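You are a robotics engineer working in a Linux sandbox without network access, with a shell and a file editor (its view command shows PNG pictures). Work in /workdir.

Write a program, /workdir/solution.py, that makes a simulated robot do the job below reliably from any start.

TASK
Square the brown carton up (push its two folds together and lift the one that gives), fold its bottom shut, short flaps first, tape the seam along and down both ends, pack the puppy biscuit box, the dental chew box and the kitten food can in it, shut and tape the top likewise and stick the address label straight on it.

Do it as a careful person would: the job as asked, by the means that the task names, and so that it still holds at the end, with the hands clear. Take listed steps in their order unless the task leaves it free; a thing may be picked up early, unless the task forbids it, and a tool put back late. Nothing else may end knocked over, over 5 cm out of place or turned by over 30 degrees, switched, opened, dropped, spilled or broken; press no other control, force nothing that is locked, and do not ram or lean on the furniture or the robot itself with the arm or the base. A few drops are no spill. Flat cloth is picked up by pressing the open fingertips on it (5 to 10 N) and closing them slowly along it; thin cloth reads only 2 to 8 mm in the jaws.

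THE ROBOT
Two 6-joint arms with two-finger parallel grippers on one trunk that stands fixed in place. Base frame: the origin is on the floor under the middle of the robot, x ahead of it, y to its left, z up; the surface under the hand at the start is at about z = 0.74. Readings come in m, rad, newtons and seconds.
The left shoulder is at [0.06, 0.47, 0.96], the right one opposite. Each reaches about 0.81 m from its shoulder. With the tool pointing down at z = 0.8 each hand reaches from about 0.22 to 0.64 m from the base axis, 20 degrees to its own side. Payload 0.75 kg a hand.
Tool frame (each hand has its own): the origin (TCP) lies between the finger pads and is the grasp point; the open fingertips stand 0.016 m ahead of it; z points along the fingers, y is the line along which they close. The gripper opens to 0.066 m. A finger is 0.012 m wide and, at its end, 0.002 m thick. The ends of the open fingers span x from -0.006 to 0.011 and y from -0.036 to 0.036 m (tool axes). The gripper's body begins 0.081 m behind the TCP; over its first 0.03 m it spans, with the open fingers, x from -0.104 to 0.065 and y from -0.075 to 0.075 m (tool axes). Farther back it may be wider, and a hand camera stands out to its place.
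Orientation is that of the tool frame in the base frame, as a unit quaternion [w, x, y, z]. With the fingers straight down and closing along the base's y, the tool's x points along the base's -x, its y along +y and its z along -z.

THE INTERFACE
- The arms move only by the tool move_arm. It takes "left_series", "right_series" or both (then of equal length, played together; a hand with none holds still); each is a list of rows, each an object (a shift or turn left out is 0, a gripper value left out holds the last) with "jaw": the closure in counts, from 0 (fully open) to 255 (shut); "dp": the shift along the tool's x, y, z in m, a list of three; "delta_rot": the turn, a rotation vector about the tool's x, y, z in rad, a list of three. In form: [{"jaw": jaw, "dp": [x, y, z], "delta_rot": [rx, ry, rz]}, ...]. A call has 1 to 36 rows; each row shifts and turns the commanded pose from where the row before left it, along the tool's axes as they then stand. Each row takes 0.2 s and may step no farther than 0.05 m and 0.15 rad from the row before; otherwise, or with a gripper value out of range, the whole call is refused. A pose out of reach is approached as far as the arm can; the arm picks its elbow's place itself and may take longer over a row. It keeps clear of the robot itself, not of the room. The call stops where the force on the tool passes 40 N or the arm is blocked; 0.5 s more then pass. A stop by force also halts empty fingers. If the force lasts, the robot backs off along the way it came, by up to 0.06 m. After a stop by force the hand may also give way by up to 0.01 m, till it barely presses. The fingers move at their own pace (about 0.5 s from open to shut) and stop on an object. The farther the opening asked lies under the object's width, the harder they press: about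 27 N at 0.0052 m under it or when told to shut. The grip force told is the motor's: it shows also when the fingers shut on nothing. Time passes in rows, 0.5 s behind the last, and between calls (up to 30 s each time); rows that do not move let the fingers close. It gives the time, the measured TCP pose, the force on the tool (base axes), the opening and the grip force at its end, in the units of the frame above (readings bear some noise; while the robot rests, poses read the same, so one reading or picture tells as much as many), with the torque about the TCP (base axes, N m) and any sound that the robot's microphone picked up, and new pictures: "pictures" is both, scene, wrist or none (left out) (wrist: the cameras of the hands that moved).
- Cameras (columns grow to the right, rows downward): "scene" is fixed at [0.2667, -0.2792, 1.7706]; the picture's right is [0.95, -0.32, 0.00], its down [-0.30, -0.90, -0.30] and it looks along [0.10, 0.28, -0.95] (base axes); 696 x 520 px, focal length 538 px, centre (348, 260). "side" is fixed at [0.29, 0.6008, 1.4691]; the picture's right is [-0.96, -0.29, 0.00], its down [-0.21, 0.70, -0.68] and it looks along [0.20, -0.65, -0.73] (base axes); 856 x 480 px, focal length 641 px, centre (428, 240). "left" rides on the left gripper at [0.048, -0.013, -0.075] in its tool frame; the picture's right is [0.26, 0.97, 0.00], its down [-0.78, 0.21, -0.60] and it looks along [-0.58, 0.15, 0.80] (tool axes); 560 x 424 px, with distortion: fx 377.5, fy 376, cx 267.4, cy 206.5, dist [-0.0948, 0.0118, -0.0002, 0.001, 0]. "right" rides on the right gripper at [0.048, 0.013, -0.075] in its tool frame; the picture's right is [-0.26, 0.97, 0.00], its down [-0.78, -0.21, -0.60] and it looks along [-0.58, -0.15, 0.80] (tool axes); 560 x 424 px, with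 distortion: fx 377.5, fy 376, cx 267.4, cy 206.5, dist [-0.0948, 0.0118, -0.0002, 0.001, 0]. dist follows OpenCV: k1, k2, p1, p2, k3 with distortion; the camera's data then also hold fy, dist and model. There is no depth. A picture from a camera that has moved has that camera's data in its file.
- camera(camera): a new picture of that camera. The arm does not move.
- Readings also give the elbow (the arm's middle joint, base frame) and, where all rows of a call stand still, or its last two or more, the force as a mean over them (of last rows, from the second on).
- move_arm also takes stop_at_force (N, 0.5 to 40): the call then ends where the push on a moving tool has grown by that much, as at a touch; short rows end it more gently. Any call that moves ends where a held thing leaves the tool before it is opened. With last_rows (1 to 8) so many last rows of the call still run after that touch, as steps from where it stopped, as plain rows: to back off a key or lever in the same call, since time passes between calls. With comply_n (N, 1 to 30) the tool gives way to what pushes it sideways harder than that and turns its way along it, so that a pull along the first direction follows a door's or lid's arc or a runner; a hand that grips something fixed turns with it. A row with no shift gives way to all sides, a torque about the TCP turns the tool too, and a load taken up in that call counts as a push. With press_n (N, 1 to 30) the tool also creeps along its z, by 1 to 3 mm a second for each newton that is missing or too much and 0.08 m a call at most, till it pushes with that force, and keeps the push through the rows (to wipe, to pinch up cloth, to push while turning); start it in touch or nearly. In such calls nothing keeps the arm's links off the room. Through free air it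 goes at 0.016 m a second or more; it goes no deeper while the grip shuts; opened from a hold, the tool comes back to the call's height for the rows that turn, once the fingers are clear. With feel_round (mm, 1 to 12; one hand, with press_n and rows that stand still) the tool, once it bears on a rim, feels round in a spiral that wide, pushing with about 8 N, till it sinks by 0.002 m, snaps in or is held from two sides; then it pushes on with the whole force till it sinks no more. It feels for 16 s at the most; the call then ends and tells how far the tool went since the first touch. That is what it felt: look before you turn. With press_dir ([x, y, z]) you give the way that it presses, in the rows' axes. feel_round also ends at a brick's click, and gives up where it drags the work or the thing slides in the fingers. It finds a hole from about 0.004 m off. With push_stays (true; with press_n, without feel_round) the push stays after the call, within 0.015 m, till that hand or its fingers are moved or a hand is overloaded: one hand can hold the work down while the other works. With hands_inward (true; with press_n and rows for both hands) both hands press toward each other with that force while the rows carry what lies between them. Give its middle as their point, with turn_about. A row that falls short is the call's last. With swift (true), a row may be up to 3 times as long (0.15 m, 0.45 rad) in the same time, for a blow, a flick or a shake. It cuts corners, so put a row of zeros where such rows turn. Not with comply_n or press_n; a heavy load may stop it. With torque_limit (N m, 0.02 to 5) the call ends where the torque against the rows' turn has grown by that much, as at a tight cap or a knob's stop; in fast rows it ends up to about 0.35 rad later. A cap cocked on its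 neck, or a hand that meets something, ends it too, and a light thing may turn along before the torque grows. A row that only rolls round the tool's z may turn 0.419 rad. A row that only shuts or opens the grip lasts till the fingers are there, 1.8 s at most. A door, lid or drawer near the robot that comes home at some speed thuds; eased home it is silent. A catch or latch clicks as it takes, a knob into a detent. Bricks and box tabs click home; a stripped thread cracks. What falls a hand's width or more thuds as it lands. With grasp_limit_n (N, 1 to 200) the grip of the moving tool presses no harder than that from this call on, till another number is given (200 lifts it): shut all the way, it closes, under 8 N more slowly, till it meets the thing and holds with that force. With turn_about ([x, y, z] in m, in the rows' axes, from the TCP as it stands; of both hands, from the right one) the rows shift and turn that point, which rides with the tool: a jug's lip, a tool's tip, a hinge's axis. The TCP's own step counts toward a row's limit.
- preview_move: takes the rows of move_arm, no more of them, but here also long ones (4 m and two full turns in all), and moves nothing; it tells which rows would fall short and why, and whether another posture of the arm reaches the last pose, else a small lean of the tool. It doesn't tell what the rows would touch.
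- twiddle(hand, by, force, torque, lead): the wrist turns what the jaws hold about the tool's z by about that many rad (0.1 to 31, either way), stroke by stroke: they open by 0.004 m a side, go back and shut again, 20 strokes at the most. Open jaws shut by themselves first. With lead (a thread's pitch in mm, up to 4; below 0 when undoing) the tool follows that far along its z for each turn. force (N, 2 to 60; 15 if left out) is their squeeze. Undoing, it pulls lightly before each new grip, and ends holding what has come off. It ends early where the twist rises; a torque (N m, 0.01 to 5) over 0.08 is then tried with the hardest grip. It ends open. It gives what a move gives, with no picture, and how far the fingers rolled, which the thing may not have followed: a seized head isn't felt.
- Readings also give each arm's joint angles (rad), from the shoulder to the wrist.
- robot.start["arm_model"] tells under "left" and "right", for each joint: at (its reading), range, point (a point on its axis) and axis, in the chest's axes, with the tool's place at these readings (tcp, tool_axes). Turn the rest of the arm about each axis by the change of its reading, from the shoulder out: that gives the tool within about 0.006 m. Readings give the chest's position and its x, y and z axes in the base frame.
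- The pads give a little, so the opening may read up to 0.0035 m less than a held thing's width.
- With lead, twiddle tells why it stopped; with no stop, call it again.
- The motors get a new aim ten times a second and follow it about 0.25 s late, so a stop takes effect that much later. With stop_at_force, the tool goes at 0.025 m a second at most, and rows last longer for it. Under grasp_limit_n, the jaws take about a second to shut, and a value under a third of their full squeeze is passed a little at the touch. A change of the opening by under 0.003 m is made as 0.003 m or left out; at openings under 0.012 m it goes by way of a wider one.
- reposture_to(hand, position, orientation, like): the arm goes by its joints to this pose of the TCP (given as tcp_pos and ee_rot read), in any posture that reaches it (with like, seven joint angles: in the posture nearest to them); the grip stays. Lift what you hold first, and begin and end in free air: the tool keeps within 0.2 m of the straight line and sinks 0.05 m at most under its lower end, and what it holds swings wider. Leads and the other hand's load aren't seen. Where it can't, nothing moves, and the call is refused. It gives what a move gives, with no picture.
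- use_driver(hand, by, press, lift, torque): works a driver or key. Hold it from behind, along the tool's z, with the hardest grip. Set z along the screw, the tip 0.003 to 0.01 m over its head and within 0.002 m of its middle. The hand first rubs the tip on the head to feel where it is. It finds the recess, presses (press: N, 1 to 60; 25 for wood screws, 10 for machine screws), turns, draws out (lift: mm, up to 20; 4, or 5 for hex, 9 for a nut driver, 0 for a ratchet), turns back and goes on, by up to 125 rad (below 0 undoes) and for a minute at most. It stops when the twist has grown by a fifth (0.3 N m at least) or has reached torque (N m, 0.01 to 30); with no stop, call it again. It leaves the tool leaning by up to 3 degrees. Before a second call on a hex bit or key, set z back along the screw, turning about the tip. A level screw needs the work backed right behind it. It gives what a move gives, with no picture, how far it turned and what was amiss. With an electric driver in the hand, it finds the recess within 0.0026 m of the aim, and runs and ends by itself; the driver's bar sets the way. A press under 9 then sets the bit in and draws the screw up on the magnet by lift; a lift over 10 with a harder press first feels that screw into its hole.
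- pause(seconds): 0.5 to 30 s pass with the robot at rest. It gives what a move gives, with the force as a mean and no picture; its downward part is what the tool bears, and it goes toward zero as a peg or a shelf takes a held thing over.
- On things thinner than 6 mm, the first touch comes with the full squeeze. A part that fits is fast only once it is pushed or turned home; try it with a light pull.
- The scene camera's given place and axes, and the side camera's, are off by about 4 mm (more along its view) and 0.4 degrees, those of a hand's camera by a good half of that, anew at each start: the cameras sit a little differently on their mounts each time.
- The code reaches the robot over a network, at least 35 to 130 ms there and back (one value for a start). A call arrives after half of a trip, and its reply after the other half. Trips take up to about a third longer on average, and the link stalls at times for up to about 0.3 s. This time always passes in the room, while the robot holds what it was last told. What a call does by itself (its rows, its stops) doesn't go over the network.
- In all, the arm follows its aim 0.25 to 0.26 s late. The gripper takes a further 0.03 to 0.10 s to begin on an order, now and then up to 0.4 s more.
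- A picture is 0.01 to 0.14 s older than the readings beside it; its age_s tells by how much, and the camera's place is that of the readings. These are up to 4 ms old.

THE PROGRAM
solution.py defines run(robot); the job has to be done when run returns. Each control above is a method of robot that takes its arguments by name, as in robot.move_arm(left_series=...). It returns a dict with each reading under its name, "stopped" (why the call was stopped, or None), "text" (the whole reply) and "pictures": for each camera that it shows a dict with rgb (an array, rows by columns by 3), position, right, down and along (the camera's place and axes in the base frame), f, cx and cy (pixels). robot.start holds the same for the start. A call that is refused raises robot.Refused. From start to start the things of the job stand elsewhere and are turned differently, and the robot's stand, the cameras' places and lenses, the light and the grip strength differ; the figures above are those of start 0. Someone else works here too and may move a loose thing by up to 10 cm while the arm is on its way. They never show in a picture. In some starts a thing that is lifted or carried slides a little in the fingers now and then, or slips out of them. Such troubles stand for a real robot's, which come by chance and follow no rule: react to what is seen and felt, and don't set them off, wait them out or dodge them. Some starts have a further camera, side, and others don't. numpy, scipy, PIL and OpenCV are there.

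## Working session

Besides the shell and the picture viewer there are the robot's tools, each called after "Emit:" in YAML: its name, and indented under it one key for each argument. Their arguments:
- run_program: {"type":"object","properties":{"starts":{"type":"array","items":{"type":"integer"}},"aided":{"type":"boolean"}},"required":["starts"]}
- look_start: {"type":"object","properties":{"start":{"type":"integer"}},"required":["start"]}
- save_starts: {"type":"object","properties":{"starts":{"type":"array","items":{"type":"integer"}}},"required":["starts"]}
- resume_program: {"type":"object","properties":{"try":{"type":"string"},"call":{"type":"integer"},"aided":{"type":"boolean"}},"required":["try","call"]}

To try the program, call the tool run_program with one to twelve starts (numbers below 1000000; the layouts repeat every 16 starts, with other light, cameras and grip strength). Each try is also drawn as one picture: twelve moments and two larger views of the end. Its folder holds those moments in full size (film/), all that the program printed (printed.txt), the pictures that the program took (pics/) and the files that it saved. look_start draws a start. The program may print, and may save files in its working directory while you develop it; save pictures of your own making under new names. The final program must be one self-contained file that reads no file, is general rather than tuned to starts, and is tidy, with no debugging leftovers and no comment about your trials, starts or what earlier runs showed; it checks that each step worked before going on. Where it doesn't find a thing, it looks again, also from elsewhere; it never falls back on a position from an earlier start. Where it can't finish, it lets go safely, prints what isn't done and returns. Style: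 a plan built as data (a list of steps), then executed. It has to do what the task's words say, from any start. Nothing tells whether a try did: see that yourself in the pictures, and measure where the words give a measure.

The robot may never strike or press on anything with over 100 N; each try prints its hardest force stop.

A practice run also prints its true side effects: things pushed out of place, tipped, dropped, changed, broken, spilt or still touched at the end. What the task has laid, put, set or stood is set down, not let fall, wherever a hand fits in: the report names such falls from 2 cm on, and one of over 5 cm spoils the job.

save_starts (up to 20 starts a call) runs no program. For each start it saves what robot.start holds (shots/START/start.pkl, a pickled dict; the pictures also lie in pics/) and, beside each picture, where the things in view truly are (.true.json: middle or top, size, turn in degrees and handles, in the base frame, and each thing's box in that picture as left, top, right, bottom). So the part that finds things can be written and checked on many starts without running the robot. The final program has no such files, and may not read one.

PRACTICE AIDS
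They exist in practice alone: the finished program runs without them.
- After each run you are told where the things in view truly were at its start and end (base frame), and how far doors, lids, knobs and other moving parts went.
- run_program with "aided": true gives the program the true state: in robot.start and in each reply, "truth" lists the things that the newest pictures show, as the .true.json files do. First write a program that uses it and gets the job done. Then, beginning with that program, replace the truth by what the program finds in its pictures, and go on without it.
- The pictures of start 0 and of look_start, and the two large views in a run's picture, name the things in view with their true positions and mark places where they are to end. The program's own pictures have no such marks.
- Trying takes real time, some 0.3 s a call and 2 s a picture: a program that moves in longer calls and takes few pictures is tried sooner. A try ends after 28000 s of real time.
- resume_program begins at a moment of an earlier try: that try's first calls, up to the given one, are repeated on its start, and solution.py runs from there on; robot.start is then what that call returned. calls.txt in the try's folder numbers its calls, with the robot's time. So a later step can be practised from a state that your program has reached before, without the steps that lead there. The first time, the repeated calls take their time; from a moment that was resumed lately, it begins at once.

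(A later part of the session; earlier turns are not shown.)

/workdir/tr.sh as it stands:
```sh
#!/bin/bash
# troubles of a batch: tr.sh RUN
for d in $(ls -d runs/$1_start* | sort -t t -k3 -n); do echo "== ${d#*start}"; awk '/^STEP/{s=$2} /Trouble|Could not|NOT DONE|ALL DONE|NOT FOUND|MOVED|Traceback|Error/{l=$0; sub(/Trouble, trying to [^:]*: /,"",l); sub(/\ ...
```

```bash
cd /workdir && ./tr.sh 132 | cut -c1-260 | head -80; ls runs | tail -15
```

```text
== 1
  2:38 the carton is not between the hands.
  13:358 NOT DONE take the address label
  checks 1x1 2x1 13x3
== 7
  14:342 ALL DONE
  checks 1x1
== 9
  9:230    MOVED [332] kitten food can [334,-45,759]->[420,-69,759]
  9:236 the right hand has no proper hold of the kitten food can.
  14:363 ALL DONE
  checks 1x1 9x1
== 14
  12:326    MOVED [461] red tape gun [449,-519,783]->[449,-518,771]
  14:350 the right arm cannot reach [ 0.467 -0.119  0.933].
  14:368 ALL DONE
  checks 1x1 14x1
== 19
  6:128 the carton is not between the hands.
  8:188    MOVED [273] dental chew box [345,-33,756]->[427,-8,756]
  8:194 the right hand has no proper hold of the dental chew box.
  10:253    MOVED [368] kitten food can [390,-202,779]->[404,-99,779]
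  11:268    MOVED [387] dental chew box [419,-166,762]->[435,-142,762]
  11:269    MOVED [387] kitten food can [404,-99,779]->[377,-106,779]
  12:311 the tape does not stick to the carton.
  14:382 ALL DONE
  checks 1x1 8x1 12x1
== 20
  7:155    MOVED [226] puppy biscuit box [467,215,759]->[436,214,759]
  7:157   see[230] puppy biscui q0.43/5 NOT FOUND C[420,-291,792] y-179 t90 wall=90 
  8:217 a move was stopped (stopped in row 5 (right hand): the held thing left the tool; the commanded pose is no
  10:287    MOVED [414] puppy biscuit box [418,-255,766]->[352,-131,767]
  14:379 the right arm cannot reach [ 0.462 -0.113  0.946].
  14:397 ALL DONE
  checks 1x1 8x1 14x1
== 22
  11:248    MOVED [361] puppy biscuit box [340,-174,766]->[354,-194,767]
  12:313    MOVED [446] red tape gun [403,-550,778]->[402,-568,769]
  12:316 a move was stopped (stopped in row 9 (right hand): the held thing left the tool; the commanded pose is no
  14:342 ALL DONE
  checks 1x1 12x1
== 28
  7:154    MOVED [226] puppy biscuit box [433,141,759]->[399,143,759]
  7:172    MOVED [249] puppy biscuit box [341,-37,759]->[434,-44,759]
  7:178 the right hand has no proper hold of the puppy biscuit box.
  8:233 a move was stopped (stopped in row 5 (right hand): the held thing left the tool; the commanded pose is no
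  12:360    MOVED [513] red tape gun [444,-482,782]->[440,-483,770]
  14:386 ALL DONE
  checks 1x1 7x1 8x1
== 32
  5:190 NOT DONE tape the bottom
  checks 1x1 5x3
== 34
  1:30 a fingertip slipped off the carton's fold.
  1:52 a fingertip slipped off the carton's fold.
  1:74 a fingertip slipped off the carton's fold.
  1:96 a fingertip slipped off the carton's fold.
  1:124 a fingertip slipped off the carton's fold.
  1:152 a fingertip slipped off the carton's fold.
  1:180 a fingertip slipped off the carton's fold.
  1:215 NOT DONE square the carton up
  checks 1x8
== 40
  7:148 something is in the way of the puppy biscuit box.
  7:162 something is in the way of the puppy biscuit box.
  7:176 something is in the way of the puppy biscuit box.
  7:186   see[270] puppy biscui q0.41/5 NOT FOUND C[427,-332,792] y-169 t90 wall=88 
  7:189   see[276] puppy biscui q0.40/5 NOT FOUND C[427,-332,792] y-169 t90 wall=88 
  7:192   see[282] puppy biscui q0.40/5 NOT FOUND C[427,-332,792] y-169 t90 wall=88 
  7:195   see[288] puppy biscui q0.39/5 NOT FOUND C[427,-332,792] y-169 t90 wall=88 
  7:197 the puppy biscuit box is never where it was seen.
  7:207   see[308] puppy biscui q0.38/5 NOT FOUND C[427,-332,792] y-169 t90 wall=88 
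  7:210   see[314] puppy biscui q0.38/5 NOT FOUND C[427,-332,792] y-169 t90 wall=88 
  7:213   see[320] puppy biscui q0.40/5 NOT FOUND C[427,-332,792] y-169 t90 wall=88 
  7:216   see[326] puppy biscui q0.39/5 NOT FOUND C[427,-332,792] y-169 t90 wall=88 
  7:218 the puppy biscuit box is never where it was seen.
  7:225 NOT DONE pack the puppy biscuit box
  checks 1x1 7x5
== 43
  5:91 the arms have no room for taping.
130_start7
130_start9
131_start14
132_start1
132_start14
132_start19
132_start20
132_start22
132_start28
132_start32
132_start34
132_start40
132_start43
132_start7
132_start9
```

```bash
cd /workdir && cat src/g_steps.py
```

```text
# ---------------------------------------------------------------- the steps

SHORT, LONG_ONES = (4, 6), (5, 7)
UPRIGHT = tuple((k, ()) for k in range(3, 8))
GENTLE_GRIP = 12
END_VIEWS = ((0.29, 0.13, 0.17), (0.25, 0.17, 0.2), (0.22, 0.2, 0.17), (0.22, 0.1, 0.26), (0.15, 0.25, 0.25))
LYING = dict(x=(0.44, 0.46, 0.42, 0.40), y=(-0.11, -0.09, -0.13, -0.07, -0.15, -0.04, -0.01), yaw=(90, 85, 95))
ACROSS = dict(x=(0.40, 0.42, 0.38, 0.44, 0.36), y=(-0.15, -0.13, -0.17, -0.11, -0.19, -0.09), yaw=(-90, -80, -100, -70))
ASLANT = dict(x=(0.40, 0.42, 0.38, 0.44, 0.36), y=(-0.14, -0.12, -0.16, -0.1, -0.18, -0.2), yaw=(-25, -32, -18, -40))


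def bring(job, places, *writers):
    """Slide the carton to one of some places, unless the scripts can be done well enough where it is."""
    carton = job.carton
    mover, bearable = (dragging, 12) if carton.stance == "lying" else (shifting, 1.5)
    choices = {name: values for writer in writers for name, values in getattr(writer, "func", writer).options.items()}

    def scripts(there, writers, **values):
        return [leg for writer in writers
                for leg in writer(there, **{name: values[name] for name in getattr(writer, "func", writer).options})]

    def write(x, y, yaw, **values):
        there = carton.at(x, y, rad(yaw))
        return scripts(carton, [functools.partial(mover, goal=there.frame)], **values) + scripts(there, writers, **values)

    best = None
    for again in (False, True, True):
        here = math.inf
        if min(places["yaw"]) - 10 < deg(carton.state[2]) < max(places["yaw"]) + 10:
            here = job.weigh(functools.partial(scripts, carton, writers), choices, (carton,))[0]
        if here < bearable:
            return
        if best is None:
            best, values = job.weigh(write, {**places, **choices, **mover.options}, (carton,))
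        if here < 1.3 * best + bearable:
            return
        goal = spot(values["x"], values["y"], rad(values["yaw"]))
        beyond = again * min(0.7, 0.008 / (gap(carton.frame, goal)[0] + 0.001))
        job.do(mover, carton, goal=between(carton.frame, goal, 1 + beyond))
        carton.move_to(goal)
        job.look(carton)


def square_up(job):
    carton, bite = job.carton, next(job.bites)
    if carton.state[3] > rad(130):
        bring(job, LYING, functools.partial(squaring, bite=bite))
    write = job.approach(carton, HANDS, lambda: job.choose(squaring, carton, bite=bite))
    flat, barred = carton.state[3] > rad(174), carton.state[3] > rad(110)
    carton.expect(loose=[(3, (75, 90, 105, 120, 135, 150, 165, 178))])
    job.perform(write()[1:])
    carton.state[:2] -= barred * write.keywords["slide"] * carton.frame[:2, 0]
    carton.state[3] = rad(125 if flat else 90)
    job.look(carton)


def is_square(job):
    return abs(deg(job.carton.state[3]) - 90) < 7


def tumble(job, writer, stance, turn, **angles):
    """Turn the carton on to another side and see how it has come to stand."""
    carton = job.carton
    write = job.choose(writer, carton)
    try:
        job.perform(write())
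    finally:
        carton.doubt()
        carton.stance = stance
        carton.move_to(spot(write.keywords["x"], write.keywords["y"], rad(write.keywords["yaw"] + turn)))
        carton.expect(**angles)
    job.look(carton)


def stand_up(job):
    tumble(job, standing_up, "on flaps", -90, skew=180 - deg(job.carton.state[3]), loose=UPRIGHT)


def turn_over(job):
    tumble(job, turning_over, "on bottom", 0, flaps=(0, 0, 0, 0), loose=UPRIGHT[1:])


def stands(stance):
    return lambda job: job.carton.stance == stance


def fold_short_flaps(job):
    carton = job.carton
    job.things = [thing for thing in job.things if thing not in job.goods or not carton.surrounds(thing.frame[:3, 3])]
    bring(job, ACROSS, folding_short_flaps)
    job.do(folding_short_flaps, carton)
    carton.expect(flaps=(78, 0, 78, 0), skew=90, loose=[(3, ()), (5, ()), (7, ()), *[(k, (0, 30, 55)) for k in SHORT]])
    job.look(carton)


def short_flaps_lie(job):
    return all(job.carton.state[k] > rad(62) for k in SHORT)


def measure_grip(job):
    """How the gun, which slips round and along as it is lifted, sits in the right hand: see gun_grip."""
    tool, own, views = job.robot.right.pose, job.gun.own + GUN_PLATE, []
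    held, middle = Thing(job.gun.name, own, 0), apply(tool @ inv(gun_grip(*GUN_HANGS)), [0.15, 0, 0.029])
    held.shape, held.spread = lambda state: placed(tool @ inv(gun_grip(*state)), own), vec(3, 0.006, 0.003, 1, 0.002)
    for bearing in (180, 140):
        eyes = [middle + far * rz(job.carton.state[2] + rad(bearing + aside)) @ slant(X, Z, up)
                for far in (0.3, 0.26, 0.36) for aside in (0, -12, 12, -24) for up in (20, 32, 8)]
        job.travel(dict(left=job.viewpoint("left", eyes, middle)), dict(left=OPEN))
        views.append(job.eyes.shoot("left"))
    job.views, others = views, [Solid(job.parts())]
    guesses = itertools.product((38, 44, 50, 56), np.arange(0.01, 0.08, 0.012), (0.016, 0.028), [0], [0])
    state, _, quality = max((refine(held, vec(*guess), views, others) for guess in guesses), key=lambda found: found[1])
    if quality < 0.4:
        raise Failure("the tape gun does not hang in the hand as it should")
    return state


def fold_long_flaps(job):
    carton = job.carton
    bring(job, ASLANT, folding_long_flaps, holding_shut, functools.partial(taping, gun=job.gun, grip=gun_grip(*GUN_HANGS)))
    job.do(folding_long_flaps, carton)
    carton.expect(flaps=(87, 50, 87, 50), skew=90, loose=[(k, (10, 30)) for k in LONG_ONES])
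    job.look(carton)


def long_flaps_lean(job):
    return all(job.carton.state[k] > rad(42) for k in LONG_ONES)


def put_the_gun_back(job):
    gun = job.gun
    job.do(laying_the_gun_down, gun, place=job.gun_place, along=min(job.robot.right.load.grip[0, 3], 0.056))
    gun.move_to(job.gun_place)
    if not job.find(gun, RIGHT):
        job.look(gun, RIGHT)


def tape(job):
    carton, gun, left_at = job.carton, job.gun, job.gun.frame
    write = job.approach(gun, RIGHT, lambda: job.choose(taking_the_gun, gun))
    job.gun_place = gun.frame @ inv(left_at) @ job.gun_place
    job.perform(write()[1:])
    job.do(showing_the_gun, carton, gun)
    job.robot.right.load = Load(gun, grip := gun_grip(*measure_grip(job)))
    job.do(holding_shut, carton)
    carton.expect(flaps=(90, 90, 90, 90), skew=90)
    job.find(carton, job.eyes.fixed)
    job.do(taping, carton, gun, grip=grip)
    put_the_gun_back(job)
    K = carton.frame
    job.travel({hand: job.viewpoint(hand, [apply(K, [-side * x, side * y, carton.top + z]) for x, y, z in END_VIEWS],
                                    apply(K, [-side * LONG / 2, 0, carton.top - 0.02])) for hand, side in SIDE.items()},
               dict.fromkeys(HANDS, OPEN))
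    if not job.find(carton, [*HANDS, *job.eyes.fixed]):
        job.look(carton)


def is_taped(job):
    """Whether the pictures show the tape, which is yellower than the card, all along the seam and on both ends."""
    carton, end = job.carton, LONG / 2 + BOARD
    places = [(x, carton.top, Z) for x in np.linspace(-0.1, 0.1, 5)]
    places += [(side * end, carton.top - 0.025, side * X) for side in (-1, 1)]
    for x, z, face in places:
        line, found = apply(carton.frame, [(x, y, z) for y in (-0.06, 0.06, -0.005, 0.005)]), []
        for view in job.views:
            px = view.project(line)[None]
            if sample(view.clear, px).all() and unit(view.T[:3, 3] - line[2]) @ carton.frame[:3, :3] @ face > 0.25:
                _, green, blue = np.log(sample(cv2.blur(view.rgb, (5, 5)), px)[0] + 8.0).T
                found.append(min((green - blue)[2:]) - min((green - blue)[:2]))
        if found and max(found) < 0.15:
            return False
    return True


def get_ready(job, good, hand, writer, *things, **how):
    """Hover over a box or can, which is first slid out if the hand has no room to take it. Returns as Job.approach."""
    if job.weigh(functools.partial(writer, good, *things), {**writer.options, **how["choices"]}, (good, *things))[0] > 8:
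        write = job.approach(good, (hand,), lambda: job.choose(nudging, good, hand=hand))
        job.perform(write()[1:])
        good.state[:2] += write.keywords["far"] * rz(rad(write.keywords["heading"]))[:2, 0]
        job.look(good, (hand,), far=0.3)
    return job.approach(good, (hand,), lambda: job.choose(writer, good, *things, **how))


def pass_over(job, good, choices):
    carton = job.carton
    if skin(carton.parts, 0.05)[:, 1].max() > -0.11:
        place = job.do(making_room, carton)
        carton.move_to(spot(place["x"], place["y"], 0))
        job.look(carton)
    write = get_ready(job, good, "left", passing_over, choices=choices)
    job.perform(write()[1:])
    good.move_to(spot(write.keywords["x"], write.keywords["y"], rad(write.keywords["yaw"])))


def put_in(job, good, choices):
    """Take a box or can with the right hand and set it in the carton, which is looked at again from above it."""
    carton = job.carton
    job.look(carton, LEFT, far=0.6, steep=40)
    write = get_ready(job, good, "right", packing, carton, room=0.02, choices=choices)
    over = next(k for k, leg in enumerate(write()) if k and "travel" in leg)
    job.perform(write()[1:over + 1])
    expected = carton.frame
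    job.find(carton, [*LEFT, *job.eyes.fixed])
    if not is_near(expected, carton.frame):
        raise Failure("the carton is not where it was")
    job.perform(write()[over:])
    good.lift = 2 * BOARD
    good.move_to(carton.frame @ pose([*write.keywords["slot"], 0]))


def pack(job, k):
    good, carton = job.goods[k], job.carton
    job.look(good, LEFT, far=0.3)
    if is_packed(job, k):
        return
    turns = dict(turn=TURNS[:2] if good.period else TURNS)
    astray = any(is_packed(job, n) and np.linalg.norm(apply(carton.frame, [*other.slot, 0])[:2] - other.state[:2]) > 0.025
                 for n, other in enumerate(job.goods))
    try:
        if solve("right", good.frame @ good_grip(good, 0, 0) @ pose(-0.06 * Z))[0][2] < 0.7:
            pass_over(job, good, turns)
        put_in(job, good, turns if astray else dict(turns, slot=(good.slot,)))
    except Failure:
        good.fall(good.frame, good.lift)
        raise
    job.look(good, RIGHT, far=0.33, steep=80)
    job.look(carton)


def is_packed(job, k):
    return job.carton.surrounds(job.goods[k].frame[:3, 3])


def take_label(job):
    carton, label = job.carton, job.label
    job.robot.left.load = Load()
    job.look(label, LEFT, far=0.25, steep=65)
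    write = job.approach(label, LEFT, lambda: job.choose(labelling, label, carton))
    job.laying = write()[-3:]
    job.perform(write()[1:-2])


def label_is_off(job):
    """Whether the hand has gone off with the label, and the feeder shows none."""
    points = skin(job.label.parts[:1], 0.01)[None]
    views = [job.eyes.shoot(camera) for camera in job.eyes.fixed]
    return bool(job.robot.left.load.thing) and showing(views, "white", points)[0] < 0.2


def stick_label(job):
    carton = job.carton
    job.stuck = None
    if job.robot.left.opening == SHUT:
        job.perform(job.laying)
    job.do(smoothing, carton)
    job.look(carton)
    stuck = Thing(job.label.name, job.label.own[:1], math.pi)
    stuck.state, stuck.lift = vec(0, 0, 0), carton.top - FEEDER_HEIGHT
    stuck.move_to(carton.frame @ pose(LABEL_LANE * Y))
    job.look(stuck, far=0.3, steep=70)
    job.stuck = inv(carton.frame) @ stuck.frame


def label_is_straight(job):
    return job.stuck is not None and abs(job.stuck[1, 0]) < 0.1 and abs(job.stuck[1, 3]) < WIDE / 2 - 0.025


Step = namedtuple("Step", "what act done tries grip", defaults=[FULL_GRIP])
SHUTTING = [Step("fold the short flaps of the {}", fold_short_flaps, short_flaps_lie, 3),
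            Step("fold the long flaps of the {}", fold_long_flaps, long_flaps_lean, 3),
            Step("tape the {}", tape, is_taped, 3)]
PLAN = [Step("find the things", Job.survey, lambda job: all(thing.parts for thing in job.things), 1),
        Step("square the carton up", square_up, is_square, 8),
        Step("stand the carton up", stand_up, stands("on flaps"), 2),
        *[step._replace(what=step.what.format("bottom")) for step in SHUTTING],
        Step("turn the carton over", turn_over, stands("on bottom"), 2),
        *[Step(f"pack the {name}", functools.partial(pack, k=k), functools.partial(is_packed, k=k), 5, GENTLE_GRIP)
          for k, name in enumerate(("puppy biscuit box", "dental chew box", "kitten food can"))],
        *[step._replace(what=step.what.format("top")) for step in SHUTTING],
        Step("take the address label", take_label, label_is_off, 3),
        Step("stick the label on", stick_label, label_is_straight, 3)]


def recover(job):
    """Get clear, put back what the hands carry and see where the carton is."""
    job.back_off()
    job.find(job.carton, job.eyes.fixed)
    for hand, arm in job.robot.arm.items():
        thing = arm.load.thing
        if thing is job.gun:
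            put_the_gun_back(job)
        elif thing in job.goods:
            job.perform(standing_on_table(thing, hand, arm.load.grip, thing.frame))
    job.look(job.carton)


def let_go(job):
    """Lower what a hand still carries on to whatever is under it, open the hand and lift it."""
    for hand, arm in job.robot.arm.items():
        if arm.load.thing:
            arm.stay()
            while arm.miss[2] < 0.012 and solve(hand, shifted(arm.goal, -0.01 * Z))[1] > 0:
                if not job.robot.move({hand: -0.01 * Z, "speed": 0.005}, may_stop=True):
                    break
            arm.load = Load()
            job.robot.move(dict(jaws={hand: OPEN}, dwell=4), may_stop=True)
    job.back_off()


def attempt(action, job, what):
    """Run an action. Returns whether it went without trouble."""
    try:
        action(job)
        return True
    except Failure as failure:
        print(f"Trouble, trying to {what}: {failure}.")
        return False


def carry_out(job, step):
    """Do a step until it shows as done. Returns whether it does."""
    job.robot.grip_limit = step.grip
    for _ in range(step.tries):
        if not (attempt(step.act, job, step.what) or any(attempt(recover, job, "recover") for _ in range(3))):
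            break
        if step.done(job):
            return True
    return False


def run(robot):
    job = Job(robot)
    for k, step in enumerate(PLAN):
        if not carry_out(job, step):
            attempt(let_go, job, "let go")
            print("Not done: " + "; ".join(rest.what for rest in PLAN[k:]) + ".")
            return
    print("The carton is packed, taped and labelled.")
```

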